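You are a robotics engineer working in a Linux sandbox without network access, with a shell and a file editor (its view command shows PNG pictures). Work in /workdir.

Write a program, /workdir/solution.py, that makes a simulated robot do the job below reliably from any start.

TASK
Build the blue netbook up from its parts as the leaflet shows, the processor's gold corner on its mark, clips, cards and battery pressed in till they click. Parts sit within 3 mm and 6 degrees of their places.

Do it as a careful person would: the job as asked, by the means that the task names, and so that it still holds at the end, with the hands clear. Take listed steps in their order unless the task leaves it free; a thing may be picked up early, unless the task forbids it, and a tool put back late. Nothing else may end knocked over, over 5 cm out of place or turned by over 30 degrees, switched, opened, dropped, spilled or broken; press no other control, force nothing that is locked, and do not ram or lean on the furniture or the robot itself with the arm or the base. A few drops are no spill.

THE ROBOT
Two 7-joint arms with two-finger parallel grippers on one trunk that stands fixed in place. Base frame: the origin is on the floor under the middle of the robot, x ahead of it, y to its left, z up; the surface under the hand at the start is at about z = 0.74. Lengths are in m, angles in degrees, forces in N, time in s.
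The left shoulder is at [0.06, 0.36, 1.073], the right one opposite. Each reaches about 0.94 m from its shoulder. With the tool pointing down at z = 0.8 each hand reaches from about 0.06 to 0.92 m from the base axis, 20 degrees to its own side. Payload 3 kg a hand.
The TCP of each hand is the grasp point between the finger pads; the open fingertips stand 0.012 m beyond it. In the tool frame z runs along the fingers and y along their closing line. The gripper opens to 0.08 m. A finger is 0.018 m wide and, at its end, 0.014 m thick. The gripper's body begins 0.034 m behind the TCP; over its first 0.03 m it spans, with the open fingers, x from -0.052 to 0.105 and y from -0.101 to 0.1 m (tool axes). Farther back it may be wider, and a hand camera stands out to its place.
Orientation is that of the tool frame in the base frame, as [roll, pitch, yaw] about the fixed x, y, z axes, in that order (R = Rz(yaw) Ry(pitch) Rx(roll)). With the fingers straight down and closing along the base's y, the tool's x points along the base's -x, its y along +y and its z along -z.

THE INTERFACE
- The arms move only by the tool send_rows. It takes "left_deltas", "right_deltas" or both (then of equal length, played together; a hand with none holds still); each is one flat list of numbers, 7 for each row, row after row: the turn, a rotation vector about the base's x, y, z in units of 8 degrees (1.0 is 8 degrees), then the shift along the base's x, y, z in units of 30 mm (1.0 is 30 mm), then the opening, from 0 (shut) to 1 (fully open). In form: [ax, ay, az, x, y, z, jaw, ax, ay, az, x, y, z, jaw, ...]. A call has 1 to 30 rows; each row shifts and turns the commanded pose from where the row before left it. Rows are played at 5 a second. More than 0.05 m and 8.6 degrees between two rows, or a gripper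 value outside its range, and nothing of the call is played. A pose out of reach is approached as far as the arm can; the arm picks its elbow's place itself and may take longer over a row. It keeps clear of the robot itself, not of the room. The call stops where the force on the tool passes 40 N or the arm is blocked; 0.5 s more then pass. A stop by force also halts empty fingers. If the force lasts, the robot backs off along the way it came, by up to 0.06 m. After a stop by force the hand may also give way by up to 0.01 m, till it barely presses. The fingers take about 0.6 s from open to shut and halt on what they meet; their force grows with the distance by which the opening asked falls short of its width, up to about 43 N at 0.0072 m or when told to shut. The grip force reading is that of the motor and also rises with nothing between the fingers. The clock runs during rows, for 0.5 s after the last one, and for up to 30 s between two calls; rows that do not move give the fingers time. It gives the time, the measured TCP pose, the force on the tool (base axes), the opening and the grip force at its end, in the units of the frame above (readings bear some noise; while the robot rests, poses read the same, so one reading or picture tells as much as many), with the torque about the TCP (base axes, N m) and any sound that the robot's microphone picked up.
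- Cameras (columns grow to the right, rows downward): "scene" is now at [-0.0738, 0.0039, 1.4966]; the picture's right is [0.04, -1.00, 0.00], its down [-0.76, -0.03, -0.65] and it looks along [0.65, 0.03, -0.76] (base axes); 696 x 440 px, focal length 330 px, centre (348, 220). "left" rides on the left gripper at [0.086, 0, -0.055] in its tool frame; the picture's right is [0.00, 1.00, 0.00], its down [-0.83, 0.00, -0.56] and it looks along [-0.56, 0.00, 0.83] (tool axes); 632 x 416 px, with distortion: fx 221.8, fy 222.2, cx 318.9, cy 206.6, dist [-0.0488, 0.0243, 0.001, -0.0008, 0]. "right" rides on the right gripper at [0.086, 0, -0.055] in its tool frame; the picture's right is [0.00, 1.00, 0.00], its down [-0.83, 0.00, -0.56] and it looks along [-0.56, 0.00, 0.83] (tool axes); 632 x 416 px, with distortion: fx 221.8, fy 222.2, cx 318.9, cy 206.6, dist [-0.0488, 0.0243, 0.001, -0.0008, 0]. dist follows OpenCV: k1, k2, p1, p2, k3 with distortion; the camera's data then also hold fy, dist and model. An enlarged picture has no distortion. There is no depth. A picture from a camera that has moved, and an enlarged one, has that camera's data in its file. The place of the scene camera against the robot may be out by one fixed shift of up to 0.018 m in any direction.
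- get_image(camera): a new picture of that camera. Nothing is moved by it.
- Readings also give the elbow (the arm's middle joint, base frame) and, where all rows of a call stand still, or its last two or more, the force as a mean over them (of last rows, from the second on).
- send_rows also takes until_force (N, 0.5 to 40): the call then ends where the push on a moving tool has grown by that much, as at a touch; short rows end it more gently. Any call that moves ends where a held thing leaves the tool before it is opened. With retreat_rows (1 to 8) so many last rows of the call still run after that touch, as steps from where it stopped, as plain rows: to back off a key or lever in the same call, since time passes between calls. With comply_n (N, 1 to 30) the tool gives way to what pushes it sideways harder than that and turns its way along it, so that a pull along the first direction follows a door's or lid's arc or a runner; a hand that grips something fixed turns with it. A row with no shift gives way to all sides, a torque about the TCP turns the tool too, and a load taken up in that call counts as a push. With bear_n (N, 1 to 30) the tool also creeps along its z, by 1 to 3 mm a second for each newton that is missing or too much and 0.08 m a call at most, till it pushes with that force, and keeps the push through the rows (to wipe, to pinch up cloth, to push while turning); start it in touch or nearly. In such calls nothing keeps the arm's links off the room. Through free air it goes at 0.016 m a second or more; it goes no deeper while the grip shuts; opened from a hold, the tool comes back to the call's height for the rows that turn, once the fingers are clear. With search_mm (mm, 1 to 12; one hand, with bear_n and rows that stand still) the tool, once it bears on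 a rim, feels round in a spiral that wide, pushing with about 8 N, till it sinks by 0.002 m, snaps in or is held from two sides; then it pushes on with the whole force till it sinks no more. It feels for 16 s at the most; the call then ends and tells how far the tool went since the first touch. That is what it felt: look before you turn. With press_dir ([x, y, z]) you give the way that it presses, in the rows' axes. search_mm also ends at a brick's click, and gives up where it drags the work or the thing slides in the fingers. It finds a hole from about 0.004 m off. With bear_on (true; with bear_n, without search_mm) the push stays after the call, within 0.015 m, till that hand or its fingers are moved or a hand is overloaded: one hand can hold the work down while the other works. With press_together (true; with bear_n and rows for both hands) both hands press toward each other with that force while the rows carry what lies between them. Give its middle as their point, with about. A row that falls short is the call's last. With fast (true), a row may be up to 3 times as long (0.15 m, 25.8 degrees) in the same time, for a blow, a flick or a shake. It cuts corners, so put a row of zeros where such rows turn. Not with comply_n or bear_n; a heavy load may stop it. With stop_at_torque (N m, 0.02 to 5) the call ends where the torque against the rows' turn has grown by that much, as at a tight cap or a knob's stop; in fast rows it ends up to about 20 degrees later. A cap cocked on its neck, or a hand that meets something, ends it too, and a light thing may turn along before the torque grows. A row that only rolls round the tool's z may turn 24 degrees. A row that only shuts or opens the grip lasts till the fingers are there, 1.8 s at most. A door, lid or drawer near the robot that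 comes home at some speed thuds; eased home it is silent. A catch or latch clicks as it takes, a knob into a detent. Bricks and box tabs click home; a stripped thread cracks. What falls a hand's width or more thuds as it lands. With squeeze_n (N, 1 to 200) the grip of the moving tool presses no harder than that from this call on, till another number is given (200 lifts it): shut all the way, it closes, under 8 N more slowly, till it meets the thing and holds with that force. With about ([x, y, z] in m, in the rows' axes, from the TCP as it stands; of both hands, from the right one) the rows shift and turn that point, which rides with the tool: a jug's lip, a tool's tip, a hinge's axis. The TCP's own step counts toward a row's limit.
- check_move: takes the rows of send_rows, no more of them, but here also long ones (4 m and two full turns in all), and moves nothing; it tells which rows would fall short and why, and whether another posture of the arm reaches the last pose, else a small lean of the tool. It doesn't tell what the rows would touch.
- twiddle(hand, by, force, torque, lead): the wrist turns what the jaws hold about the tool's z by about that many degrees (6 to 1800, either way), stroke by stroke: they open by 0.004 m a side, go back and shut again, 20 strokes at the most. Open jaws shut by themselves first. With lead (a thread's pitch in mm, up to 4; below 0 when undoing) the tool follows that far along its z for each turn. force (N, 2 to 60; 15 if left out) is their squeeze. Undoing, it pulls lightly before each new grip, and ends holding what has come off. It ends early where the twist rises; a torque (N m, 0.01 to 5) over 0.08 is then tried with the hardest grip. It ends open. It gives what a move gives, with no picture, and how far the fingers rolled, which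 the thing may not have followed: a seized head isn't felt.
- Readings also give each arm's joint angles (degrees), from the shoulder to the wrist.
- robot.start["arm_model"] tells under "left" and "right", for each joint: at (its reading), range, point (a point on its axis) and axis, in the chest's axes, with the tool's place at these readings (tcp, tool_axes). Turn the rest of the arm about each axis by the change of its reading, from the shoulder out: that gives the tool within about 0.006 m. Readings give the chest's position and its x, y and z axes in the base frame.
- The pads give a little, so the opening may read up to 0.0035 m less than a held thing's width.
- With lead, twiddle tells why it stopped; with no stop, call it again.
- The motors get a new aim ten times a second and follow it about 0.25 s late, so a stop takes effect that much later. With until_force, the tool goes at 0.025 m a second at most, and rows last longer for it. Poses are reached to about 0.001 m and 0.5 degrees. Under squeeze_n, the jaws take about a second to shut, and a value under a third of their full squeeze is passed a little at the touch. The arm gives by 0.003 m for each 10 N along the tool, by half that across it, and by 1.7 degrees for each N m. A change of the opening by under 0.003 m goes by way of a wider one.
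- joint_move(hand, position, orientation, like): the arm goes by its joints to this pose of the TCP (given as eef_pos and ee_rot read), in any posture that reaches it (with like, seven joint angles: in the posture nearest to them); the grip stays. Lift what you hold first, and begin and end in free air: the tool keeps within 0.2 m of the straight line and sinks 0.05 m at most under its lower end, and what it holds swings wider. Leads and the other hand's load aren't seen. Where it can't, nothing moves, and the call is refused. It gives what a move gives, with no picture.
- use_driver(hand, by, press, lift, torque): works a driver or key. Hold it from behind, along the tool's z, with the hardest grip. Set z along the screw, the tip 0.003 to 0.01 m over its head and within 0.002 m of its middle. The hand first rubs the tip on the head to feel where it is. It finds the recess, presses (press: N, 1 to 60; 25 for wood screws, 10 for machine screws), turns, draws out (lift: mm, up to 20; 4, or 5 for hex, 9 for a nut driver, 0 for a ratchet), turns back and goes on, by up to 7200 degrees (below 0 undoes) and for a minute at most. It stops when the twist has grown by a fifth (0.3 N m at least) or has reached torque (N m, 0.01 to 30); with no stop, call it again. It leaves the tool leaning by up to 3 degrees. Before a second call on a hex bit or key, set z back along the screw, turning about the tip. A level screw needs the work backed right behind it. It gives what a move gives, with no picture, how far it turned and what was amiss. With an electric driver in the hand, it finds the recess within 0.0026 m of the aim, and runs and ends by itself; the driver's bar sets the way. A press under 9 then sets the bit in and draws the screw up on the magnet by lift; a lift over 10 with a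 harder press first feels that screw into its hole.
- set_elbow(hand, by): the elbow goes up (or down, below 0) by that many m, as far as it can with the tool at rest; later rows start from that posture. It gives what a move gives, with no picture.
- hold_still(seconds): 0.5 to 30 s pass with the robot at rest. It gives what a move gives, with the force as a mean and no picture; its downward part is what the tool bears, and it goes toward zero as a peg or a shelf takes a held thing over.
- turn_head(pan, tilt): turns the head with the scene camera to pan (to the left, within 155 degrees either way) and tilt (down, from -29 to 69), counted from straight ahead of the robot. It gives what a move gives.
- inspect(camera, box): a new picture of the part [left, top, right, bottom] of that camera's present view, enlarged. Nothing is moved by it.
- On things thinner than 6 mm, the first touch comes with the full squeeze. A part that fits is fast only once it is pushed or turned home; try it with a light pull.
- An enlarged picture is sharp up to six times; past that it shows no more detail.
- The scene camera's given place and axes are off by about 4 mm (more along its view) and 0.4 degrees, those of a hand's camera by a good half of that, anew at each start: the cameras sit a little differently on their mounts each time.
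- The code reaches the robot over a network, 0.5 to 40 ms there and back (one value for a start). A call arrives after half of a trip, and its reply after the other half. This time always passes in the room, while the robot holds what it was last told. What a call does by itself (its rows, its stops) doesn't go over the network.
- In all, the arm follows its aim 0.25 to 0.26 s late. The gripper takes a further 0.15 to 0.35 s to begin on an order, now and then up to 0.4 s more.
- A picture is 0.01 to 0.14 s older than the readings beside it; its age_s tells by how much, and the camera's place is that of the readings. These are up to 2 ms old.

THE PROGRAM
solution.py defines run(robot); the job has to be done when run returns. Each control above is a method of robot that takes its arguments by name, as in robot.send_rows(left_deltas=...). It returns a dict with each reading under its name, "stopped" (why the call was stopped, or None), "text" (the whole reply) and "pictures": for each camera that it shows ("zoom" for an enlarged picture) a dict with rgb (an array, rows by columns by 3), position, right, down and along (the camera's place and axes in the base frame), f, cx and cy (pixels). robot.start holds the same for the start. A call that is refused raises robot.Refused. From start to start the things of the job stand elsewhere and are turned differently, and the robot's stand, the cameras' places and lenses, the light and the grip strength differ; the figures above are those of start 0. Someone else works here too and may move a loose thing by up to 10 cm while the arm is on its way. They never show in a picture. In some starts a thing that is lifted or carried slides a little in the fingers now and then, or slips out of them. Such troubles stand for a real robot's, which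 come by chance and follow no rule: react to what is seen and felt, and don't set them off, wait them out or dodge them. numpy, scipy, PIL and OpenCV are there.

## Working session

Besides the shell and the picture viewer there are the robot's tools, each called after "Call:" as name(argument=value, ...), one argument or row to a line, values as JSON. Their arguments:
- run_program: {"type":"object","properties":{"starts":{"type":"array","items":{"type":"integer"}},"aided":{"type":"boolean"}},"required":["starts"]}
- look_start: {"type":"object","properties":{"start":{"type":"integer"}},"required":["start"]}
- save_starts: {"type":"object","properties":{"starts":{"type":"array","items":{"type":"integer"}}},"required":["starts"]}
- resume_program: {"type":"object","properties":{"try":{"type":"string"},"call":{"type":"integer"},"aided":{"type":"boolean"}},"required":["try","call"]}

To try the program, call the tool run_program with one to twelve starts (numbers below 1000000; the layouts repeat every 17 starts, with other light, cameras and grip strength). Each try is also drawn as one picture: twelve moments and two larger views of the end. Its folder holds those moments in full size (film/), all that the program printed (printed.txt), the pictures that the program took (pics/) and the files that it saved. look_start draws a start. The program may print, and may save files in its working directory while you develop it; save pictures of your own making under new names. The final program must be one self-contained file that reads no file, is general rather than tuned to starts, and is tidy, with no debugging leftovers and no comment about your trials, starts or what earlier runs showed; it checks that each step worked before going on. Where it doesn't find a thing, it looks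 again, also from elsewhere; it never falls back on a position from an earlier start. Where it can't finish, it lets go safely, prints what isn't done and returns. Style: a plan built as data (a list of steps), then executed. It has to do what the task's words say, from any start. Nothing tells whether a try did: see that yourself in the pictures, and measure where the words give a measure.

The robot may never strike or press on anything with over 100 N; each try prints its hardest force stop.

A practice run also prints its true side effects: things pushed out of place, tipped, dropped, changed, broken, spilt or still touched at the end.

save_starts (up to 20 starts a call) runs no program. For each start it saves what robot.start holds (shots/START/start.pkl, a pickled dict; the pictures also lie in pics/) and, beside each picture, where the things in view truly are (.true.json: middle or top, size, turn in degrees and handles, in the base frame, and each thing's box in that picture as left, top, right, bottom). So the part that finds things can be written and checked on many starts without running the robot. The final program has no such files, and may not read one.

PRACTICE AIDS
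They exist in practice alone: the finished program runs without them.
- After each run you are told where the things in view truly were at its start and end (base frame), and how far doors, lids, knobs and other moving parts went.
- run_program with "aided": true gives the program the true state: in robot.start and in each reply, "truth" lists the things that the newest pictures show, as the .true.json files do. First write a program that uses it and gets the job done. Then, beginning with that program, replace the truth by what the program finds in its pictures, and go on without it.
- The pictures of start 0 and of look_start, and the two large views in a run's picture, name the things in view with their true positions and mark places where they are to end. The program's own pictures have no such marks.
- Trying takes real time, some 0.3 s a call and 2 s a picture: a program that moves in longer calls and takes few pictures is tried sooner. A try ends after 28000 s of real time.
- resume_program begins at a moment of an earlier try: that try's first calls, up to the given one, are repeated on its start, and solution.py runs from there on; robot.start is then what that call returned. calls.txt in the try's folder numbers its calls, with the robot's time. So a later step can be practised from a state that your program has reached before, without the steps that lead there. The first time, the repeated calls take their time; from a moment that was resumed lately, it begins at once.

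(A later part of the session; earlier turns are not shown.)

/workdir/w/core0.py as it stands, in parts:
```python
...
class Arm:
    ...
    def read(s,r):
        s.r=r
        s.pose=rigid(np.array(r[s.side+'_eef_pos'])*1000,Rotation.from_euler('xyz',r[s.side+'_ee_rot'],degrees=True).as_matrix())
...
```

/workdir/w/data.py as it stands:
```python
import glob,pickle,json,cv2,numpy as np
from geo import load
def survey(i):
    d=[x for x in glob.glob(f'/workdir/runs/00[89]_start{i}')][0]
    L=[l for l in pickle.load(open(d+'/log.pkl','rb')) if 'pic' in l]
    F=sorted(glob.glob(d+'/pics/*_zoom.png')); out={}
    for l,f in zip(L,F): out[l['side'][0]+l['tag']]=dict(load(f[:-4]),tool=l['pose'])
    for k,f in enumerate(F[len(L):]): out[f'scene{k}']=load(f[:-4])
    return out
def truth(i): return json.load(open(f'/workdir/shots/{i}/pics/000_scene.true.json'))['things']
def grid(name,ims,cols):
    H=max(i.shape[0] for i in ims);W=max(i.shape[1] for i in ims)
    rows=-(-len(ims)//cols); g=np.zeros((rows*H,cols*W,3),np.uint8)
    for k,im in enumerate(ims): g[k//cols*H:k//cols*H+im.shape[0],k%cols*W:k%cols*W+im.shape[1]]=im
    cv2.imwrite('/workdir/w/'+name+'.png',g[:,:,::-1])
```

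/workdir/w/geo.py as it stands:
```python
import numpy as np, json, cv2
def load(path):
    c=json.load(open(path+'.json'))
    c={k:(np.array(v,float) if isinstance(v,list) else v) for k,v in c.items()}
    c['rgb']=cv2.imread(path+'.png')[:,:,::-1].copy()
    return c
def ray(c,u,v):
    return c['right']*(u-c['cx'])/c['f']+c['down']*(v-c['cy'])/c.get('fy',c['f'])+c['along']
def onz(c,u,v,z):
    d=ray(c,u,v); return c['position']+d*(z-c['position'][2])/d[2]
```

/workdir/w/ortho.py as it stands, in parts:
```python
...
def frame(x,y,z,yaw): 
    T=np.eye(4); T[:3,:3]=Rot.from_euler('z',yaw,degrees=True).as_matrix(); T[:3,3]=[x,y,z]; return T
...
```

View /workdir/w/a.png

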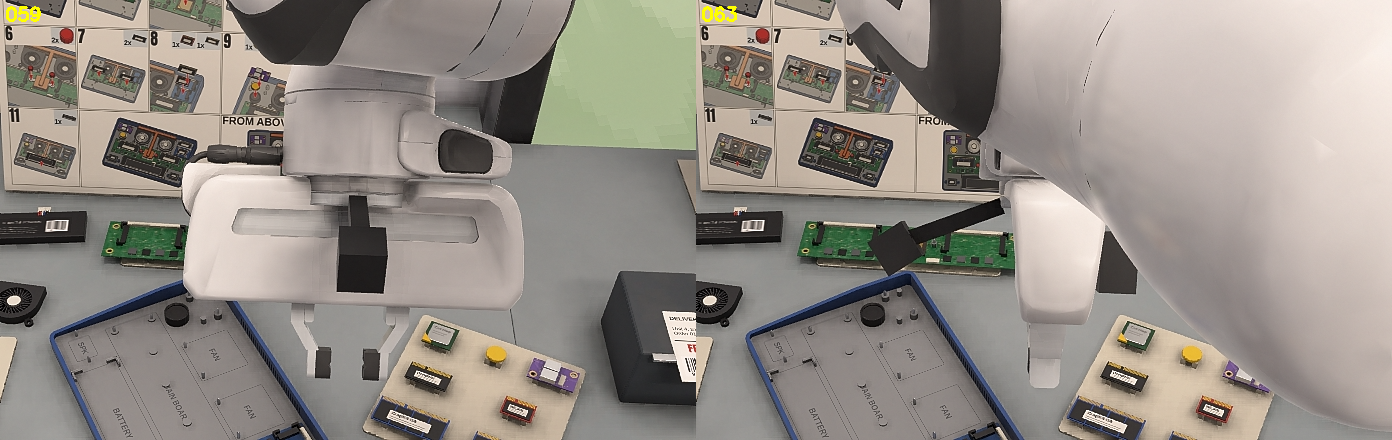

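```bash
mkdir -p /workdir/src; cd /workdir/src; cat > a_shapes.py <<'E'
"""Build the blue netbook up from its parts.

Lengths are in mm, angles in degrees, poses are 4 x 4 matrices in the base frame.
"""
from dataclasses import dataclass, field

import cv2
import numpy as np
from numpy.linalg import inv, norm
from scipy.ndimage import gaussian_filter1d
from scipy.optimize import least_squares
from scipy.spatial import ConvexHull, cKDTree
from scipy.spatial.transform import Rotation

TABLE = 740.0


# ---------------------------------------------------------------- poses

def wrap(angle):
    return (angle + 180) % 360 - 180


def turn(vector):
    return Rotation.from_rotvec(vector, degrees=True).as_matrix()


def turn_of(matrix):
    return Rotation.from_matrix(matrix).as_rotvec(degrees=True)


def rigid(position, rotation):
    pose = np.eye(4)
    pose[:3, :3], pose[:3, 3] = rotation, position
    return pose


def at(x=0, y=0, z=0, yaw=0):
    return rigid((x, y, z), turn([0, 0, yaw]))


def twist(six):
    return rigid(six[:3], turn(six[3:6]))


def apply(pose, points):
    return np.asarray(points) @ pose[:3, :3].T + pose[:3, 3]


def yaw_of(pose):
    return np.degrees(np.arctan2(pose[1, 0] - pose[0, 1], pose[0, 0] + pose[1, 1]))


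def tilt_of(pose):
    return np.degrees(np.arccos(min(1.0, abs(pose[2, 2]))))


# ---------------------------------------------------------------- shapes of the parts

GROUND = (165, 167, 168)
BLUE, FLOOR, BLACK, WHITE = (58, 78, 130), (140, 138, 140), (38, 38, 40), (220, 215, 205)
GREEN, GOLD, YELLOW, BROWN = (45, 105, 58), (190, 155, 75), (220, 175, 45), (75, 55, 40)
GREY, DARK, SILVER, COPPER = (100, 100, 104), (62, 62, 64), (175, 175, 180), (175, 95, 42)
RED, PURPLE, NAVY, RUST = (190, 50, 45), (85, 50, 125), (48, 68, 125), (150, 48, 42)


def prism(outline, low, high, colour):
    """A convex upright solid, as (top corners, bottom corners, colour)."""
    ones = np.ones(len(outline))
    return np.c_[outline, high * ones], np.c_[outline, low * ones], colour


def box(x0, x1, y0, y1, low, high, colour):
    return prism([(x0, y0), (x1, y0), (x1, y1), (x0, y1)], low, high, colour)


def arc(x, y, rx, ry, first=0, last=337.5, count=16):
    angles = np.radians(np.linspace(first, last, count))
    return [(x + rx * np.cos(a), y + ry * np.sin(a)) for a in angles]


def disc(x, y, radius, low, high, colour):
    return prism(arc(x, y, radius * 1.012, radius * 1.012), low, high, colour)


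def rounded(half_x, half_y, radius):
    x, y = half_x - radius, half_y - radius
    corners = ((x, y), (-x, y), (-x, -y), (x, -y))
    return [p for k, c in enumerate(corners) for p in arc(*c, radius, radius, 90 * k, 90 * k + 90, 4)]


def guides(x, y, half_x, half_y, leg, low, high, colour, wall=2.0):
    """The four L-shaped corner guides round a seat of that half size."""
    solids = []
    for sx in (-1, 1):
        for sy in (-1, 1):
            cx, cy = x + sx * (half_x + wall), y + sy * (half_y + wall)
            solids += [box(cx, cx - sx * leg, cy, cy - sy * wall, low, high, colour),
                       box(cx, cx - sx * wall, cy, cy - sy * leg, low, high, colour)]
    return solids


def slot(x, y, half_x, half_y, low):
    """The rails, guides and connector that take a card."""
    rails = [box(x + s * (half_x - 7), x + s * (half_x - 1), y - half_y + 1, y + half_y - 1,
                 low, low + 4, BLACK) for s in (-1, 1)]
    plug = box(x - half_x + 5, x + half_x - 5, y + half_y + 0.5, y + half_y + 4, low, low + 5.4, WHITE)
    return rails + [plug] + guides(x, y, half_x + 0.3, half_y + 0.3, 7, low, low + 6.6, BLACK)


def chassis_solids():
    def rim(y):
        return np.interp(y, (-92.5, 25), (14.5, 27))

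    def ring(half_x, half_y, radius):
        points = rounded(half_x, half_y, radius)
        return points[:8] + [(-half_x, 25)] + points[8:] + [(half_x, 25)]

    outer, inner = ring(135, 92.5, 8), ring(131, 88.5, 4)
    solids = [prism(inner, 0, 10, FLOOR), box(76, 126, 20, 84, 10, 16, BLUE), disc(-102, 34, 12.7, 10, 20.2, BLACK)]
    for k in range(len(outer)):
        quad = np.array([outer[k - 1], outer[k], inner[k], inner[k - 1]])
        solids.append(prism(quad, 1, rim(quad[:, 1]), BLUE))
    return solids + slot(101, 66, 21, 11, 16) + slot(101, 35, 15, 11, 16)


def board_solids():
    solids = [box(-120, 120, -28, 28, 0, 1.6, GREEN), box(-17.6, 17.6, -17.6, 17.6, 1.6, 3.6, BROWN),
              box(-13.3, 13.3, -13.3, 13.3, 3.6, 3.62, GOLD), box(20, 34, -27.7, -22.1, 1.6, 3.9, WHITE),
              prism([(-14.3, -14.3), (-5.3, -14.3), (-14.3, -5.3)], 3.6, 3.65, YELLOW),
              prism([(-17.8, -18.2), (-23.2, -18.2), (-17.8, -23.5)], 1.6, 1.65, YELLOW)]
    for x, y in ((112, 20), (-112, 20), (-112, -20)):
        solids += [disc(x, y, 3.9, 1.6, 1.62, GOLD), disc(x, y, 2.1, 1.6, 1.64, GREY)]
    for x in (-91.4, -61.4, 52.7, 82.8):
        solids.append(box(x, x + 9, -23.8, -14.8, 1.6, 3.1, GREY))
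    for x in (-76.4, -46.4, 37.7, 67.7):
        solids.append(box(x, x + 9, -23.8, -14.8, 1.6, 2.4, DARK))
    for s in (-1, 1):
        solids += slot(70 * s, 6, 34, 15, 0.02) + [disc(26 * s, 0, 3.2, 1.6, 7.2, GREY)]
    return solids + guides(0, 0, 15.3, 15.3, 9.9, 3.6, 5.4, BROWN)


def processor_solids():
    return [box(-15, 15, -15, 15, 0, 1.3, GREEN), box(-11.5, 11.5, -11.5, 11.5, 1.3, 3.4, SILVER),
            prism([(-15, -15), (-5, -15), (-15, -5)], 1.3, 3.5, YELLOW)]


def fan_solids():
    body = prism([(26, 25), (-26, 25)] + arc(0, 0, 26, 25, 180, 360, 13), 0, 10, DARK)
    ears = [disc(22 * s, -20.8, 4.3, 0, 3, DARK) for s in (-1, 1)]
    return [body, *ears, disc(0, 0, 18.8, 10, 10.02, BLACK), disc(0, 0, 7, 10, 10.04, WHITE)]


def sink_solids():
    solids = [box(-16, 16, -16, 16, 0, 2, COPPER), box(-4.5, 4.5, -12, 90, 2, 5, COPPER),
              box(-66, 66, 84.7, 96.5, -8.7, 5, COPPER)]
    for s in (-1, 1):
        solids += [box(16 * s, 26 * s, -3.5, 3.5, 0, 1.6, SILVER), disc(26 * s, 0, 5.3, 0, 1.6, SILVER)]
    return solids


def card_solids(half_x, half_y, colour, chip_x, chip_y, label_x, label_y):
    return [box(-half_x, half_x, -half_y, half_y, 1.2, 2.4, colour), box(-chip_x, chip_x, *chip_y, 0, 3.6, BLACK),
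            box(-label_x, label_x, *label_y, 3.6, 3.62, WHITE),
            box(2 - half_x, half_x - 2, half_y - 4, half_y, 2.4, 2.42, GOLD)]


def usb_solids():
    solids = [box(-23, 23, -13, 13, 0, 1.6, PURPLE), box(6.5, 11.7, -11, 2, 1.6, 4.5, WHITE)]
    for s in (-1, 1):
        solids += [box(-11, 4.5, 0.7 * s, 12.3 * s, 1.6, 7.2, SILVER),
                   disc(18 * s, 8 * s, 3.9, 1.6, 1.62, GOLD), disc(18 * s, 8 * s, 2.1, 1.6, 1.64, GREY)]
    return solids


def speaker_solids():
    ears = [disc(19 * s, 0, 4.5, 0, 4, NAVY) for s in (-1, 1)]
    return [prism(rounded(15, 11, 3), 0, 10, DARK), *ears, prism(rounded(11.5, 7.5, 7), 10, 10.02, BLACK),
            prism(rounded(7.2, 3.8, 3.6), 10, 10.04, SILVER)]


def battery_solids():
    return [box(-75, 75, -21, 21, 0, 10.4, BLACK), box(20, 34, 25, 31, 4, 9, WHITE),
            box(32.5, 57, -12.5, 5.5, 10.4, 10.42, WHITE)]


class Shape:
    """A set of coloured convex solids, with points strung along their edges."""

    def __init__(self, solids):
        corners = [np.vstack(solid[:2]) for solid in solids]
        hulls = [np.unique(ConvexHull(c).equations.round(5), axis=0) for c in corners]
        most = max(map(len, hulls))
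        self.planes = np.array([np.resize(h, (most, 4)) for h in hulls])
        self.bounds = np.array([(c.min(0), c.max(0)) for c in corners])
        self.colours = np.array([solid[2] for solid in solids], float)
        self.low, self.high = self.bounds[:, 0].min(0), self.bounds[:, 1].max(0)
        self.middle = (self.low + self.high) / 2
        self.radius = max(norm(c[:, :2] - self.middle[:2], axis=1).max() for c in corners)
        spacing = np.clip(self.radius / 35, 0.6, 2.5)
        points, tangents = [], []
        for top, bottom, _ in solids:
            for loop in (top, bottom) if top[0, 2] - bottom[0, 2] > 0.5 else (top,):
                for a, b in zip(loop, np.roll(loop, 1, axis=0)):
                    count = max(1, round(norm(b - a) / spacing))
                    points += [a + (b - a) * (k + 0.5) / count for k in range(count)]
                    tangents += [(b - a) / norm(b - a)] * count
        self.points, self.tangents = np.array(points), np.array(tangents)

    def cast(self, origin, rays):
        """Where each ray first meets the shape, in lengths of the ray, and the colour there."""
        centres, radii = self.bounds.mean(1) - origin, norm(self.bounds[:, 1] - self.bounds[:, 0], axis=1) / 2
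        along = rays / norm(rays, axis=1, keepdims=True) @ centres.T
        ray, solid = np.nonzero((centres ** 2).sum(1) - along ** 2 < radii ** 2)
        slope = np.einsum('pkj,pj->pk', self.planes[solid, :, :3], rays[ray]) + 1e-12
        cross = -(self.planes[..., :3] @ origin + self.planes[..., 3])[solid] / slope
        entries = np.where(slope < 0, cross, 0)
        enter, leave = entries.max(1, initial=0), np.where(slope > 0, cross, np.inf).min(1, initial=np.inf)
        hits = np.flatnonzero(enter < leave)
        hits = hits[np.argsort(-enter[hits])]
        facing_up = self.planes[solid[hits], entries[hits].argmax(1), 2] > 0.5
        depth, colour = np.full(len(rays), np.inf), np.tile(np.float64(GROUND), (len(rays), 1))
        depth[ray[hits]] = enter[hits]
        colour[ray[hits]] = self.colours[solid[hits]] * np.where(facing_up, 1, 0.65)[:, None]
        return depth, colour


def cast(bodies, origin, rays):
    depth, colour = np.full(len(rays), np.inf), np.tile(np.float64(GROUND), (len(rays), 1))
    for shape, pose in bodies:
        d, c = shape.cast(apply(inv(pose), origin), rays @ pose[:3, :3])
        colour[d < depth] = c[d < depth]
        depth = np.minimum(d, depth)
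    return depth, colour


SHAPES = {
    'chassis': Shape(chassis_solids()),
    'main board': Shape(board_solids()),
    'processor': Shape(processor_solids()),
    'fan': Shape(fan_solids()),
    'heat sink': Shape(sink_solids()),
    'clip': Shape([disc(0, 0, 6, 0, 6, RED)]),
    'memory module': Shape(card_solids(34, 15, NAVY, 32.5, (-14.5, 9), 20.5, (-9.5, 1.5))),
    'wireless card': Shape(card_solids(15, 11, RUST, 13.5, (-10, 5), 9, (-7.3, 0.7))),
    'storage card': Shape(card_solids(21, 11, BLACK, 19.5, (-10, 5), 12.5, (-7.5, 0.5))),
    'clock cell': Shape([disc(0, 0, 10, 0, 3.6, YELLOW)]),
    'USB board': Shape(usb_solids()),
    'speaker': Shape(speaker_solids()),
    'battery': Shape(battery_solids()),
}
E
cat > b_vision.py <<'E'


# ---------------------------------------------------------------- seeing

class View:
    """An undistorted picture with its camera, and the robot's own bodies that may show in it."""

    def __init__(self, picture, mount=np.eye(4), gain=1.0):
        u, _, v = np.linalg.svd(np.stack([picture[axis] for axis in ('right', 'down', 'along')], 1))
        self.given = rigid(np.array(picture['position']) * 1000, u @ v)
        self.pose = self.given @ mount
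        self.focal, self.centre = picture['f'], np.array([picture['cx'], picture['cy']]) - 0.5
        self.rgb = (picture['rgb'] * gain).astype(np.float32)
        self.robot = []

    def project(self, points, pose=None):
        local = apply(inv(self.pose if pose is None else pose), points)
        return self.centre + self.focal * local[..., :2] / np.maximum(local[..., 2:], 1)

    def rays(self, pixels):
        return np.c_[(pixels - self.centre) / self.focal, np.ones(len(pixels))] @ self.pose[:3, :3].T

    def holds(self, pixels, margin=0):
        return ((pixels >= margin) & (pixels <= np.array(self.rgb.shape[1::-1]) - 1 - margin)).all(-1)

    def pixel_size(self, point):
        return apply(inv(self.pose), point)[2] / self.focal

    def sample(self, pixels, blur=0.0):
        image = cv2.GaussianBlur(self.rgb, (0, 0), blur) if blur > 0.3 else self.rgb
        return cv2.remap(image, pixels.astype(np.float32), None, cv2.INTER_LINEAR, borderMode=cv2.BORDER_REPLICATE)


class Edges:
    """The edges of a posed shape that a view should show, and the colour step expected at each."""

    def __init__(self, shape, pose, view, others):
        bodies, eye = [(shape, pose), *others, *view.robot], view.pose[:3, 3]
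        world = apply(pose, shape.points)
        keep = np.flatnonzero(view.holds(view.project(world), 4))
        rays = world[keep] - eye
        keep = keep[(1 - cast(bodies, eye, rays)[0]) * norm(rays, axis=1) < 0.4]
        pixels = view.project(world[keep])
        along = view.project(apply(pose, shape.points[keep] + 0.1 * shape.tangents[keep])) - pixels
        normals = along[:, ::-1] * [1, -1] / (norm(along, axis=1, keepdims=True) + 1e-9)
        before, after = (cast(bodies, eye, view.rays(pixels + s * 1.2 * normals))[1] for s in (-1, 1))
        contrast = norm(after - before, axis=1)
        clear = contrast > 45
        self.view, self.points, self.normals = view, shape.points[keep][clear], normals[clear]
        self.contrast, self.steps = contrast[clear], (after - before)[clear] / contrast[clear, None]
        self.found, self.weights = np.zeros(clear.sum()), np.zeros(clear.sum())

    def measure(self, pose, reach):
        """Look across each edge, up to reach pixels either way, for its colour step."""
        if not len(self.points):
            return
        pixels = self.view.project(apply(pose, self.points))
        offsets = np.arange(-np.ceil(reach) - 3, np.ceil(reach) + 3.1, 0.5)
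        strips = self.view.sample(pixels[:, None] + offsets[:, None] * self.normals[:, None], 0.6)
        rise = gaussian_filter1d(np.einsum('nkc,nc->nk', strips, self.steps), 1.4 + reach / 8, axis=1, order=1)
        strength = rise * (8 + reach / 2) / self.contrast[:, None]
        left, middle, right = strength[:, :-2], strength[:, 1:-1], strength[:, 2:]
        merit = np.clip(middle, 0, 0.6) * ((middle > left) & (middle >= right))
        merit *= np.exp(-(offsets[1:-1] / reach) ** 2)
        best = np.arange(len(pixels)), merit.argmax(1)
        shift = (right - left)[best] / np.maximum(4 * (2 * middle - left - right)[best], 1e-6)
        self.found = (pixels * self.normals).sum(1) + offsets[1:-1][best[1]] + np.clip(shift, -0.5, 0.5)
        self.weights = np.clip((middle[best] - 0.1) / 0.3, 0, 1) * (merit[best] > 0.02)

    def misses(self, pose, camera=None):
        return (self.view.project(apply(pose, self.points), camera) * self.normals).sum(1) - self.found

    def residuals(self, pose, reach, camera=None):
        misses, scale = self.misses(pose, camera), max(0.7, reach / 4)
        return np.sign(misses) * np.sqrt(self.weights * np.log1p((misses / scale) ** 2)) * 0.3


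def narrowing(first):
    """Search reaches in pixels, from wide to fine."""
    return [*np.geomspace(max(first, 3), 2, 5), 2]


def fit(shape, pose, views, spread, others=(), slack=3.0):
    """Fit a shape's edges to pictures. spread: how far each of the pose's six parts may stray.

    Returns the pose and the share of the visible edges that the pictures bear out.
    """
    start, pivot, spread = pose, at(*shape.middle), np.array(spread, float)
    pixel = min(view.pixel_size(apply(pose, shape.middle)) for view in views)
    six = np.zeros(6)

    def posed(change):
        return start @ pivot @ twist(change) @ inv(pivot)

    def residuals(change):
        return np.concatenate([e.residuals(posed(change), reach) for e in edges] + [change / spread])

    for stage, reach in enumerate(narrowing(slack / pixel)):
        if stage % 3 == 0:
            edges = [Edges(shape, pose, view, others) for view in views]
        for e in edges:
            e.measure(pose, reach)
        six = least_squares(residuals, six, method='lm', max_nfev=60).x
        pose = posed(six)
    agreeing = sum((e.weights * (np.abs(e.misses(pose)) < 1 + 0.25 / pixel)).sum() for e in edges)
    return pose, agreeing / max(sum(len(e.points) for e in edges), 30)


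def tones(rgb):
    """Lightness and two colour differences."""
    mix = np.float32([[0.33, 0.34, 0.33], [0.9, -0.9, 0], [0.45, 0.45, -0.9]])
    return rgb.astype(np.float32) @ mix.T


def candidates(shape, views, rest, centre, half, scale, yaws, count):
    """The poses, lying flat at height rest, where the shape's top looks most like the pictures."""
    level = rest + shape.high[2] * 0.7
    size = int(shape.radius / scale) + 4
    xs, ys = (np.arange(-h - size * scale, h + size * scale, scale) + c for c, h in zip(centre, half))
    plane = np.stack([*np.meshgrid(xs, ys), np.full((len(ys), len(xs)), level)], -1)
    top, best_margin = np.tile(np.float32(GROUND), plane.shape[:2] + (1,)), np.zeros(plane.shape[:2])
    for view in views:
        pixels = view.project(plane)
        margin = np.minimum(pixels, np.array(view.rgb.shape[1::-1]) - 1 - pixels).min(-1)
        better = margin > best_margin
        if better.any():
            top[better] = view.sample(pixels, 0.4 * scale / view.pixel_size(plane[better].mean(0)))[better]
            best_margin[better] = margin[better]
    top = tones(top - GROUND)
    energy = (top ** 2).sum(-1)

    fine = (np.arange(3 * (2 * size + 1)) - 3 * size - 1) * scale / 3
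    grid = np.stack(np.meshgrid(fine, fine, [0]), -1).reshape(-1, 3) + shape.middle
    depth, colour = shape.cast(np.array([0, 0, 1e4]), grid - [0, 0, 1e4])
    drawn = np.float32(np.c_[tones(colour - GROUND), np.isfinite(depth)]).reshape(len(fine), len(fine), 4)
    best, best_yaw = -1.0, 0.0
    for yaw in yaws:
        spin = cv2.getRotationMatrix2D((3 * size + 1,) * 2, -yaw, 1)
        small = cv2.resize(cv2.warpAffine(drawn, spin, drawn.shape[:2]), (2 * size + 1,) * 2,
                           interpolation=cv2.INTER_AREA)
        mask = np.maximum(small[..., 3], 0.6 * cv2.dilate(small[..., 3], np.ones((5, 5))))
        pattern = cv2.GaussianBlur(small[..., :3], (0, 0), 0.5)
        pattern[..., 0] -= 0.7 * (pattern[..., 0] * mask).sum() / mask.sum()
        light = cv2.matchTemplate(top[..., 0], mask, cv2.TM_CCORR) / mask.sum() * 0.7
        shared = cv2.matchTemplate(top, pattern * mask[..., None], cv2.TM_CCORR)
        shared -= light * (pattern[..., 0] * mask).sum()
        seen = cv2.matchTemplate(energy, mask, cv2.TM_CCORR) - light ** 2 * mask.sum() * (2 / 0.7 - 1)
        score = 2 * shared / (seen + (pattern ** 2 * mask[..., None]).sum())
        best, best_yaw = np.maximum(score, best), np.where(score > best, yaw, best_yaw)
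    found = []
    for _ in range(count):
        row, column = np.unravel_index(best.argmax(), best.shape)
        pose = at(xs[column + size], ys[row + size], rest, best_yaw[row, column]) @ at(*-shape.middle[:2])
        found.append((pose, best[row, column]))
        cv2.circle(best, (int(column), int(row)), int(min(shape.high[:2] - shape.low[:2]) * 0.8 / scale), -1, -1)
    return found
E
cd ../w; cat > dev.py <<'E'
import sys,glob,time
import numpy as np
np.set_printoptions(suppress=True,precision=2,linewidth=200)
for f in sorted(glob.glob('/workdir/src/[a-z]_*.py')): exec(compile(open(f).read(),f,'exec'))
from data import survey,truth,grid,load
NAMES={'chassis':'chassis','main board':'main board','processor':'processor','fan':'fan','heat sink':'heat sink','clip':'clip','memory module':'memory','wireless card':'wireless','storage card':'storage','clock cell':'cell','USB board':'usb','speaker':'speaker','battery':'battery'}
RESTS={'chassis':0,'main board':11,'processor':11,'fan':0,'heat sink':8,'clip':0,'memory module':11,'wireless card':11,'storage card':11,'clock cell':11,'USB board':11,'speaker':0,'battery':0}
def overlay(view,items,others=(),zoom=1,crop=None):
    im=np.clip(view.rgb,0,255).astype(np.uint8)
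    im=cv2.resize(im,None,fx=zoom,fy=zoom,interpolation=cv2.INTER_CUBIC); allp=[]
    for shape,pose in items:
        e=Edges(shape,pose,view,others)
        if not len(e.points): continue
        e.measure(pose,2); m=e.misses(pose); px=view.project(apply(pose,e.points)); allp.append(px)
        for p,w,mm in zip(px,e.weights,m):
            q=((p+.5)*zoom-.5).round().astype(int)
            cv2.circle(im,tuple(map(int,q)),1 if zoom>1.5 else 0,(0,255,0) if w>.5 and abs(mm)<1 else (255,255,0) if w>.5 else (255,0,255),-1)
    if crop and allp:
        p=np.vstack(allp)*zoom; a=np.maximum(p.min(0)-crop,0).astype(int); b=(p.max(0)+crop).astype(int); im=im[a[1]:b[1],a[0]:b[0]]
    return im
def six(T): return np.r_[T[:3,3],turn_of(T[:3,:3])]
E
cat > t3.py <<'E'
from dev import *
import pickle
HE=pickle.load(open('he004.pkl','rb'))
def V(i):
    h=HE['left'] if i<=70 else np.zeros(6)
    return View(load(f'/workdir/runs/004_start0/pics/{i:03d}_zoom.png'[:-4]),twist(np.r_[h[:3]*1000,np.degrees(h[3:])]))
import os
ids=[int(f[-12:-9]) for f in sorted(glob.glob('/workdir/runs/004_start0/pics/*_zoom.png'))]
T=truth(0)+[dict(name='battery',centre=[.75,.32,0],yaw=-85)]
if __name__=='__main__':
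  for name,shape in SHAPES.items():
    t=[t for t in T if NAMES[name] in t['name']][-1]; c=np.array(t['centre'])*1000; c[2]=750
    for i in ids:
        v=V(i)
        if v.holds(v.project(c),100):
            t0=time.time()
            (p,s),=candidates(shape,[v],TABLE+RESTS[name],c[:2],(25,25),max(.7,shape.radius/30),np.arange(0,360,7.5),1); t1=time.time()
            q,sc=fit(shape,p,[v],[50,50,3,3,3,50])
            print(name,i,'%.2f %.2f'%(s,sc),apply(q,shape.middle)-c,round(yaw_of(q),1),t['yaw'],'z',round(q[2,3]-740,1),'tilt',round(tilt_of(q),1),'t %.2f %.2f'%(t1-t0,time.time()-t1))
E
python3 t3.py
```

```text
chassis 5 0.55 0.88 [-0.5   0.48  3.48] -150.8 -151.0 z -0.0 tilt 0.1 t 0.34 0.30
chassis 14 0.41 0.65 [23.58 14.16  3.43] -150.9 -151.0 z -0.1 tilt 0.2 t 0.29 0.17
chassis 24 0.43 0.73 [-2.05  2.42  2.73] -150.5 -151.0 z -0.8 tilt 1.6 t 0.28 0.27
main board 33 0.83 0.86 [-0.35 -0.58  4.93] -91.8 -92.0 z 11.3 tilt 0.5 t 0.40 0.25
main board 35 0.45 0.75 [-1.11 -0.29  4.44] -91.7 -92.0 z 10.8 tilt 0.5 t 0.31 0.14
main board 41 0.84 0.81 [-0.98 -0.26  4.52] -91.8 -92.0 z 10.9 tilt 0.1 t 0.24 0.23
main board 43 0.41 0.82 [-1.23 -0.31  4.74] -91.9 -92.0 z 11.1 tilt 0.1 t 0.26 0.16
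processor 76 0.82 0.95 [3.38 0.42 1.67] -113.2 -113.0 z 9.9 tilt 1.5 t 0.46 0.34
processor 84 0.63 0.78 [3.7  0.47 3.16] -113.3 -113.0 z 11.4 tilt 1.2 t 0.47 0.17
processor 85 0.66 0.83 [5.83 0.26 2.12] -113.5 -113.0 z 10.4 tilt 1.4 t 0.44 0.23
processor 94 0.63 0.83 [1.29 1.63 3.66] -112.8 -113.0 z 11.9 tilt 1.0 t 0.31 0.12
processor 95 0.64 0.87 [2.21 2.7  3.18] -113.4 -113.0 z 11.4 tilt 0.4 t 0.32 0.12
fan 49 0.83 0.33 [-0.47  0.48 -4.61] 77.6 -97.0 z 0.4 tilt 1.3 t 0.33 0.20
fan 55 0.83 0.77 [-0.75  0.36 -5.44] -97.3 -97.0 z -0.5 tilt 0.5 t 0.33 0.15
heat sink 59 0.73 0.60 [-1.13  0.33 -7.03] 6.3 6.0 z 2.4 tilt 3.6 t 0.24 0.23
heat sink 64 0.77 0.65 [-2.12  1.08 -7.07] 5.9 6.0 z 4.1 tilt 1.2 t 0.25 0.22
heat sink 69 0.79 0.65 [-1.29  4.08 -3.74] 4.0 6.0 z 6.9 tilt 2.1 t 0.24 0.28
wireless card 75 0.90 0.95 [2.65 0.48 6.41] -113.5 -113.0 z 14.6 tilt 2.1 t 0.43 0.16
wireless card 81 0.89 0.96 [2.1  0.07 4.69] -113.8 -113.0 z 12.9 tilt 2.8 t 0.30 0.12
wireless card 84 0.81 0.85 [0.02 0.83 4.36] -113.6 -113.0 z 12.6 tilt 0.1 t 0.30 0.16
wireless card 90 0.80 0.91 [ 1.25 -0.33  3.37] -113.4 -113.0 z 11.6 tilt 0.1 t 0.30 0.13
wireless card 94 0.87 0.92 [ 0.18 -0.08  4.62] -113.1 -113.0 z 12.8 tilt 0.4 t 0.30 0.12
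wireless card 100 0.86 0.94 [0.13 0.06 4.45] -113.3 -113.0 z 12.6 tilt 0.3 t 0.30 0.14
storage card 75 0.78 0.66 [ 2.12 -1.2   5.65] -113.6 -113.0 z 13.8 tilt 1.2 t 0.56 0.24
storage card 80 0.77 0.65 [ 1.88 -0.36  3.24] -113.7 -113.0 z 11.4 tilt 1.5 t 0.55 0.31
storage card 84 0.76 0.83 [0.01 0.2  4.58] -113.3 -113.0 z 12.8 tilt 0.5 t 0.54 0.17
storage card 89 0.77 0.89 [0.63 0.27 4.28] -113.8 -113.0 z 12.5 tilt 0.7 t 0.41 0.12
storage card 94 0.85 0.89 [0.54 0.99 3.88] -113.1 -113.0 z 12.1 tilt 0.9 t 0.39 0.10
storage card 99 0.85 0.94 [0.1  0.26 4.29] -113.3 -113.0 z 12.5 tilt 0.5 t 0.39 0.13
clock cell 78 0.97 0.92 [ 3.09 -0.52 -0.01] 173.4 -113.0 z 8.2 tilt 0.4 t 0.17 0.13
clock cell 84 0.96 0.91 [ 5.39 -1.47  1.98] 167.8 -113.0 z 10.2 tilt 1.3 t 0.17 0.09
clock cell 87 0.96 0.91 [ 4.2  -0.92  2.64] 174.1 -113.0 z 10.8 tilt 1.5 t 0.18 0.10
clock cell 94 0.97 0.81 [2.74 3.06 2.11] 170.4 -113.0 z 10.3 tilt 0.8 t 0.17 0.09
clock cell 97 0.97 0.85 [1.91 2.03 2.99] 173.0 -113.0 z 11.2 tilt 0.9 t 0.17 0.09
USB board 77 0.75 0.78 [ 2.22 -0.9   4.07] -113.8 -113.0 z 10.5 tilt 1.4 t 0.35 0.14
USB board 84 0.64 0.73 [0.64 0.33 6.15] -113.7 -113.0 z 12.6 tilt 0.5 t 0.36 0.16
USB board 86 0.65 0.81 [ 1.48 -0.48  5.62] -113.8 -113.0 z 12.0 tilt 0.8 t 0.37 0.20
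USB board 96 0.56 0.68 [0.56 0.17 5.94] -113.4 -113.0 z 12.3 tilt 0.3 t 0.35 0.22
battery 37 0.78 0.89 [ 6.1  -0.02 -6.69] -84.1 -85 z -1.8 tilt 1.7 t 0.25 0.10
battery 45 0.69 0.97 [ 5.61 -0.62 -4.76] -84.3 -85 z 0.1 tilt 0.7 t 0.24 0.09
battery 50 0.73 0.92 [ 5.62 -0.94 -4.99] -84.1 -85 z -0.2 tilt 0.3 t 0.25 0.08
battery 56 0.72 0.98 [ 6.19 -0.99 -4.94] -83.9 -85 z -0.1 tilt 0.2 t 0.26 0.13
```

```bash
cd /workdir/src; cat >> b_vision.py <<'E'


def calibrate(views, chassis):
    """How a hand camera truly sits on its mount, from several pictures of the chassis.

    Returns the mount's correction, the chassis' pose and the typical miss in pixels.
    """
    shape, edges = SHAPES['chassis'], []
    for view in views:
        pose, _ = fit(shape, chassis, [view], [50, 50, 5, 1, 1, 50], slack=8)
        e = Edges(shape, pose, view, ())
        e.measure(pose, 2)
        e.weights *= np.abs(e.misses(pose)) < 1
        edges.append(e)

    def misses(p):
        return np.concatenate([e.weights * e.misses(chassis @ at(p[6], p[7], 0, p[8]), e.view.given @ twist(p))
                               for e in edges])

    p = least_squares(lambda p: np.r_[misses(p) * 0.1, p[:3] / 3, p[3:6] / 0.3], np.zeros(9), method='lm').x
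    return twist(p), chassis @ at(p[6], p[7], 0, p[8]), np.sqrt(np.mean(misses(p) ** 2))
E
cd ../w; cat > t4.py <<'E'
from dev import *
import pickle
out={}
for i in range(17):
    S=survey(i); t=truth(i)[0]; c=np.array(t['centre'])*1000; T=at(c[0],c[1],740,t['yaw']); r=[]
    for h in 'lr':
        vs=[View(S[f'{h}cal{k}']) for k in range(3)]
        m,p,e=calibrate(vs,T); out[i,h]=m; r.append(p)
        print(i if h=='l' else '   |',six(m),six(inv(T)@p)[[0,1,5]],'%.2f'%e,end=' ')
    print('diff',six(inv(r[0])@r[1])[[0,1,5]])
    out[i]=r[0]
pickle.dump(out,open('cal.pkl','wb'))
S=survey(0); ims=[]
for k in range(3):
    v=View(S[f'lcal{k}'],out[0,'l']); p,s=fit(SHAPES['chassis'],out[0],[v],[50,50,5,1,1,50]); print(s,six(inv(out[0])@p))
    if k!=1: ims.append(overlay(v,[(SHAPES['chassis'],p)],zoom=2,crop=10))
grid('a',ims,2)
E
python3 t4.py
```

```text
0 [ 1.92  0.08  0.73 -0.16  0.07  0.09] [-0.13 -0.57  0.21] 0.29    | [-0.07 -1.27  0.74  0.12 -0.06  0.05] [-0.83 -0.27 -0.03] 0.36 diff [-0.7   0.31 -0.24]
1 [-1.3   0.75 -1.66  0.14 -0.15  0.08] [ 0.29  0.22 -0.53] 0.39    | [-0.33  0.33 -1.05 -0.09  0.32  0.15] [ 0.3   0.65 -0.45] 1.01 diff [0.   0.43 0.08]
2 [-0.49 -0.52  0.59 -0.1  -0.1   0.05] [ 0.71  0.32 -0.29] 0.32    | [-3.46  3.95  3.73  0.32 -0.15  0.6 ] [ 0.98  1.14 -0.9 ] 1.21 diff [ 0.26  0.82 -0.61]
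3 [-2.43 -1.37 -0.59 -0.05  0.01 -0.15] [-0.7   0.38  0.1 ] 0.32    | [-1.2  -0.26 -0.93  0.   -0.02  0.03] [0.16 0.1  0.11] 0.26 diff [ 0.86 -0.28  0.01]
4 [-2.19 -3.74 -2.48 -0.16  0.09  0.71] [ 0.36  0.77 -0.63] 0.98    | [-0.81 -1.33  2.33 -0.05  0.13  0.1 ] [ 0.48  0.81 -0.07] 1.00 diff [0.11 0.04 0.56]
5 [ 1.14  2.01  2.33  0.04 -0.18  0.03] [ 0.81 -0.32  0.49] 0.70    | [ 1.31  1.54  3.28  0.02 -0.1   0.15] [-0.07  0.51 -0.09] 0.38 diff [-0.87  0.84 -0.58]
6 [ 0.65 -2.36 -6.44  0.17  0.15 -0.1 ] [ 0.65 -0.16  0.13] 0.32    | [ 0.4   1.95 -0.35 -0.07  0.05 -0.07] [-0.6  -0.26  0.14] 0.31 diff [-1.24 -0.1   0.02]
7 [-1.1  -0.89  2.45  0.04 -0.08  0.06] [-0.95 -0.34  0.  ] 0.31    | [-0.44  1.9   3.01  0.05  0.08  0.14] [-0.24  1.06  0.09] 1.07 diff [0.71 1.4  0.08]
8 [ 0.08 -1.23 -0.1  -0.34  0.21  0.67] [ 1.27 -0.14 -0.74] 0.98    | [ 2.06 -1.62 -1.27 -0.03  0.17  0.14] [ 0.46  0.11 -0.48] 0.79 diff [-0.82  0.24  0.26]
9 [-1.17 -1.23  0.45  0.14  0.12  0.25] [ 0.93  1.04 -0.3 ] 0.72    | [ 2.    0.05  0.45 -0.07  0.08 -0.11] [0.99 0.33 0.14] 0.43 diff [ 0.06 -0.71  0.44]
10 [ 0.49 -1.53  6.41 -0.27 -0.07 -0.53] [1.24 0.97 0.62] 1.04    | [-1.91 -0.14 -4.27 -0.33  0.27  0.26] [0.64 0.85 0.02] 1.06 diff [-0.6  -0.12 -0.6 ]
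11 [-0.83 -0.92 -5.68  0.09  0.12  0.14] [ 0.86  0.56 -0.37] 0.48    | [-0.96 -1.19  0.71  0.19  0.22  0.34] [0.22 1.2  0.17] 0.99 diff [-0.65  0.63  0.54]
12 [-0.3  -0.79  4.19  0.07  0.36  0.13] [-1.13  0.14 -0.61] 0.91    | [ 1.79 -2.42  2.87  0.11 -0.05  0.1 ] [-0.55  0.9  -0.61] 0.41 diff [0.57 0.77 0.  ]
13 [ 0.5  -0.47 -2.19 -0.24  0.1   0.45] [-1.28  0.66 -0.17] 0.56    | [-1.14  0.21 -3.86 -0.06 -0.13 -0.07] [-0.43  0.63  0.27] 0.29 diff [ 0.85 -0.03  0.44]
14 [-1.31  0.51  1.4  -0.04 -0.18 -0.16] [ 0.85 -0.59  0.19] 0.77    | [-1.39  1.44 -0.52  0.05 -0.1  -0.04] [ 0.18 -0.42  0.26] 0.28 diff [-0.67  0.17  0.06]
15 [1.27 0.79 1.54 0.07 0.04 0.11] [-0.81 -0.44 -0.47] 0.30    | [-1.59  1.27  2.51 -0.09 -0.06  0.24] [ 0.06  0.32 -0.43] 0.34 diff [0.87 0.77 0.04]
16 [ 0.94 -1.26 -3.8  -0.    0.13  0.09] [-0.68 -0.96  0.38] 0.34    | [ 0.86 -1.34  1.42  0.04 -0.02  0.14] [-1.1  -0.1   0.47] 0.29 diff [-0.41  0.86  0.1 ]
0.9117921814084722 [ 0.27 -0.08  0.29  0.19 -0.02  0.04]
0.7751599473984279 [ 0.04  0.17 -0.16  0.05  0.08  0.07]
0.9032468707440999 [-0.02 -0.08 -0.04  0.12  0.07 -0.04]
```

View /workdir/w/a.png

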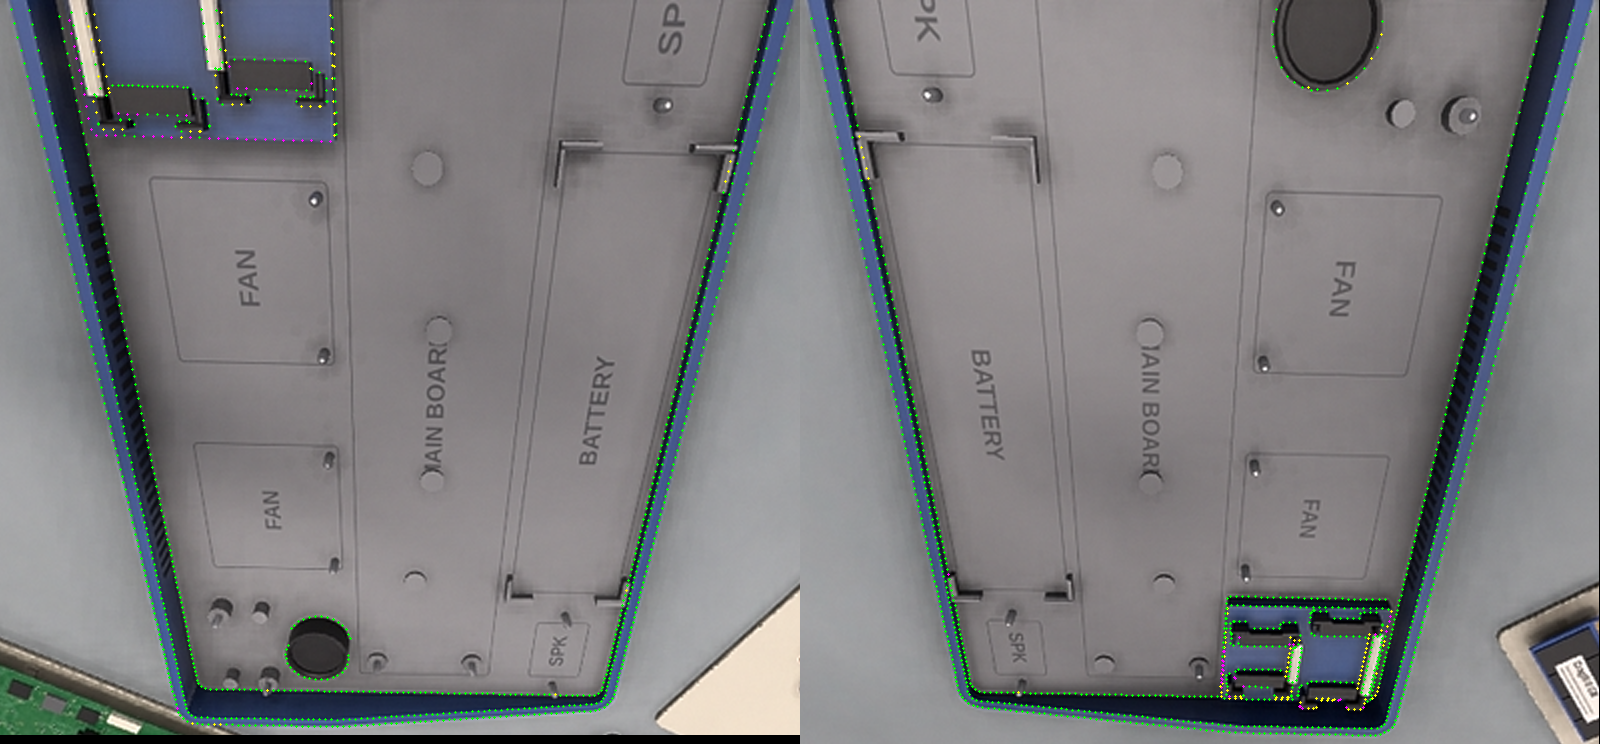

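```bash
cd /workdir/w; cat > t5.py <<'E'
from dev import *
for i in (0,1,2,4,7,10,15):
    S=survey(i)
    for h in 'lr':
        s=''
        for k in ('wide450_0','half450_1','cal0','cal1','cal2'):
            p=S[h+k]; v=View(p); d=inv(p['tool'])@v.given
            s+=' | %.2f %s %s'%(p['age_s'],np.round(d[:3,3]-[85.6,0,-54.4],1),np.round(turn_of(d[:3,:3]@inv(turn([0,-34.25,0])@np.array([[0,-1,0],[1,0,0],[0,0,1.]])))[2],2))
        print(i,h,s)
E
python3 t5.py
```

```text
0 l  | 0.03 [0.9 0.3 0.2] 0.02 | 0.03 [0.9 0.3 0.2] 0.02 | 0.04 [ 0.9  0.7 -0.2] -0.01 | 0.02 [ 0.3 -0.8 -0. ] 0.01 | 0.04 [-0.6 -0.7 -0.1] -0.03
0 r  | 0.04 [-0.4  0.3  0.2] 0.08 | 0.05 [-0.5  0.4  0.5] 0.07 | 0.03 [0.1 0.2 0.3] 0.01 | 0.05 [-0.6  0.2  0. ] 0.05 | 0.04 [ 0.  -0.3  0.3] 0.0
1 l  | 0.05 [-0.7 -0.1  0.1] -0.03 | 0.05 [-0.8 -0.1  0.1] -0.03 | 0.05 [-0.1 -0.4 -0.1] 0.02 | 0.05 [-0.6  0.5 -0.3] -0.09 | 0.05 [0.7 0.2 0.2] -0.02
1 r  | 0.03 [ 0.  -0.4  0.2] -0.06 | 0.03 [-0.1 -0.4  0.6] -0.09 | 0.02 [ 0.2 -0.4  0.2] -0.09 | 0.03 [ 0.5 -0.4  0.6] -0.01 | 0.02 [-0.2  0.3 -0.1] -0.01
2 l  | 0.09 [-0.2 -1.2  0. ] -0.09 | 0.06 [-0.1 -1.2  0. ] -0.09 | 0.07 [-0.1 -0.6 -0.1] -0.11 | 0.09 [-0.8 -0.2 -0.4] -0.14 | 0.07 [-0.2  0.7 -0.3] -0.1
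2 r  | 0.09 [-0.   0.2  0.4] -0.14 | 0.09 [-0.3 -0.   0.8] -0.17 | 0.09 [ 0.4 -0.3  0.3] -0.07 | 0.08 [-0.   0.1 -0. ] -0.07 | 0.07 [ 0.3  0.4 -0.2] -0.0
4 l  | 0.03 [-0.6 -0.  -0. ] 0.01 | 0.02 [-0.6 -0.  -0. ] 0.01 | 0.03 [-0.4 -0.5 -0. ] 0.01 | 0.03 [-0.2  0.7 -0.2] 0.06 | 0.04 [ 0.8 -0.   0.1] -0.04
4 r  | 0.03 [-0.1 -0.3  0.3] 0.03 | 0.04 [-0.  -0.8  0.2] 0.04 | 0.05 [-0.1 -0.4  0.3] 0.01 | 0.03 [ 0.1 -0.3  0.3] 0.01 | 0.03 [ 0.1 -0.2  0.3] 0.04
7 l  | 0.03 [-0.3  0.8  0.2] 0.03 | 0.05 [-0.4  0.9  0.1] -0.0 | 0.03 [0.  0.7 0. ] 0.05 | 0.05 [0.5 0.2 0.3] 0.03 | 0.03 [ 0.2 -0.8 -0. ] -0.05
7 r  | 0.02 [-0.2 -0.1  0.2] -0.02 | 0.03 [-0.1 -0.1  0.2] -0.02 | 0.03 [-0.2  0.3  0.2] -0.07 | 0.03 [ 0.1 -0.2  0.2] 0.04 | 0.04 [ 0.4 -0.2  0.2] -0.0
10 l  | 0.10 [-0.4  0.6 -0.3] -0.03 | 0.09 [-0.3  0.6 -0.6] -0.05 | 0.08 [-0.8  0.3  0.1] 0.0 | 0.09 [ 0.6  0.6 -0.2] -0.02 | 0.08 [ 0.8 -0.5 -0.4] -0.03
10 r  | 0.10 [-0.3 -0.1  0.1] -0.05 | 0.09 [-0.2 -0.2  0. ] -0.04 | 0.11 [-0.7 -0.2  0.2] -0.01 | 0.09 [-0.1 -0.3  0.2] 0.04 | 0.11 [ 0.2 -0.2  0. ] -0.02
15 l  | 0.04 [ 0.4 -1.   0.2] 0.03 | 0.02 [ 0.4 -1.   0.2] 0.03 | 0.03 [ 1.  -0.4 -0.1] 0.07 | 0.02 [-0.2 -0.6 -0.2] 0.0 | 0.03 [-0.7  0.2 -0.1] 0.05
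15 r  | 0.04 [0.2 0.5 0.3] 0.04 | 0.02 [0.1 0.5 0.6] 0.02 | 0.04 [0.2 0.1 0.4] 0.02 | 0.02 [0.2 0.3 0.4] 0.05 | 0.04 [-0.2 -0.1  0.4] -0.05
```

```bash
cd /workdir/w; cat > t5.py <<'E'
from dev import *
NOM=rigid([85.6,0,-54.4],turn([0,-34.25,0])@np.array([[0,-1,0],[1,0,0],[0,0,1.]]))
for i in (1,2,4,7,10):
    S=survey(i); t=truth(i)[0]; c=np.array(t['centre'])*1000; T=at(c[0],c[1],740,t['yaw'])
    for h in 'lr':
        s=''
        for k in range(3):
            v=View(S[f'{h}cal{k}']); p,sc=fit(SHAPES['chassis'],T,[v],[50,50,5,1,1,50],slack=8)
            s+=' | %.2f %s'%(sc,six(inv(T)@p))
        print(i,h,s)
S=survey(4); t=truth(4)[0]; c=np.array(t['centre'])*1000; T=at(c[0],c[1],740,t['yaw']); ims=[]
for k in range(3):
    v=View(S[f'lcal{k}']); p,sc=fit(SHAPES['chassis'],T,[v],[50,50,5,1,1,50],slack=8); ims.append(overlay(v,[(SHAPES['chassis'],p)]))
grid('a',ims,3)
E
python3 t5.py
```

```text
1 l  | 0.79 [-1.73  0.06 -1.53  0.11  0.21 -0.45] | 0.61 [ 0.27  2.42 -1.59  0.24  0.02 -0.38] | 0.76 [ 2.25 -0.1  -1.86  0.01 -0.11 -0.24]
1 r  | 0.60 [ 1.13  0.89 -1.88 -2.35 -0.13 -0.53] | 0.64 [ 2.13  1.06 -0.25  0.26 -0.23 -0.49] | 0.77 [-1.05  1.31 -0.09  0.27  0.21 -0.54]
2 l  | 0.79 [ 0.37 -0.35  0.66 -0.04  0.19 -0.18] | 0.56 [-0.24  1.62 -0.46  0.02 -0.35 -0.46] | 0.85 [ 1.26  1.02  0.63  0.12 -0.01 -0.15]
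2 r  | 0.74 [-2.19 -0.63 -1.16 -0.66  0.07 -0.36] | 0.68 [ 2.1  -4.84  4.85 -0.14  0.08 -0.38] | 0.81 [ 5.37  4.12  2.75 -0.08 -0.12 -0.37]
4 l  | 0.74 [-2.07  3.12 -0.68 -0.02  0.11  0.04] | 0.56 [ 2.24  6.66 -3.58 -2.12 -0.41  0.05] | 0.82 [ 2.61 -1.92  0.13 -0.25 -0.   -0.01]
4 r  | 0.60 [ 0.17  1.02  2.11 -2.12  0.03 -0.05] | 0.68 [ 0.92  0.41  3.77  0.02 -0.18 -0.1 ] | 0.77 [ 0.32  1.22  3.43  0.02 -0.09 -0.03]
7 l  | 0.71 [-2.04 -1.11  2.5  -0.12 -0.04 -0.06] | 0.61 [-1.18  1.2   2.71  0.18  0.05  0.12] | 0.75 [ 0.21  0.6   2.69 -0.15  0.    0.15]
7 r  | 0.61 [-1.75 -0.78  0.88 -2.07  0.16  0.26] | 0.67 [ 2.94 -0.56  3.78 -0.08  0.    0.1 ] | 0.80 [ 0.5   3.98  2.66 -0.14 -0.11  0.13]
10 l  | 0.89 [-2.79  0.31  5.42 -0.17  0.11  0.01] | 0.46 [-0.67 -1.68  5.46  1.06 -0.98 -0.17] | 0.79 [ 4.98  2.4   5.39  0.19 -0.26  0.19]
10 r  | 0.82 [ 0.58  0.29 -4.16  0.32  0.19  0.32] | 0.54 [-0.95  3.58 -5.93 -0.38 -1.64  0.07] | 0.79 [ 0.1   0.45 -4.18 -0.28 -0.16  0.48]
```

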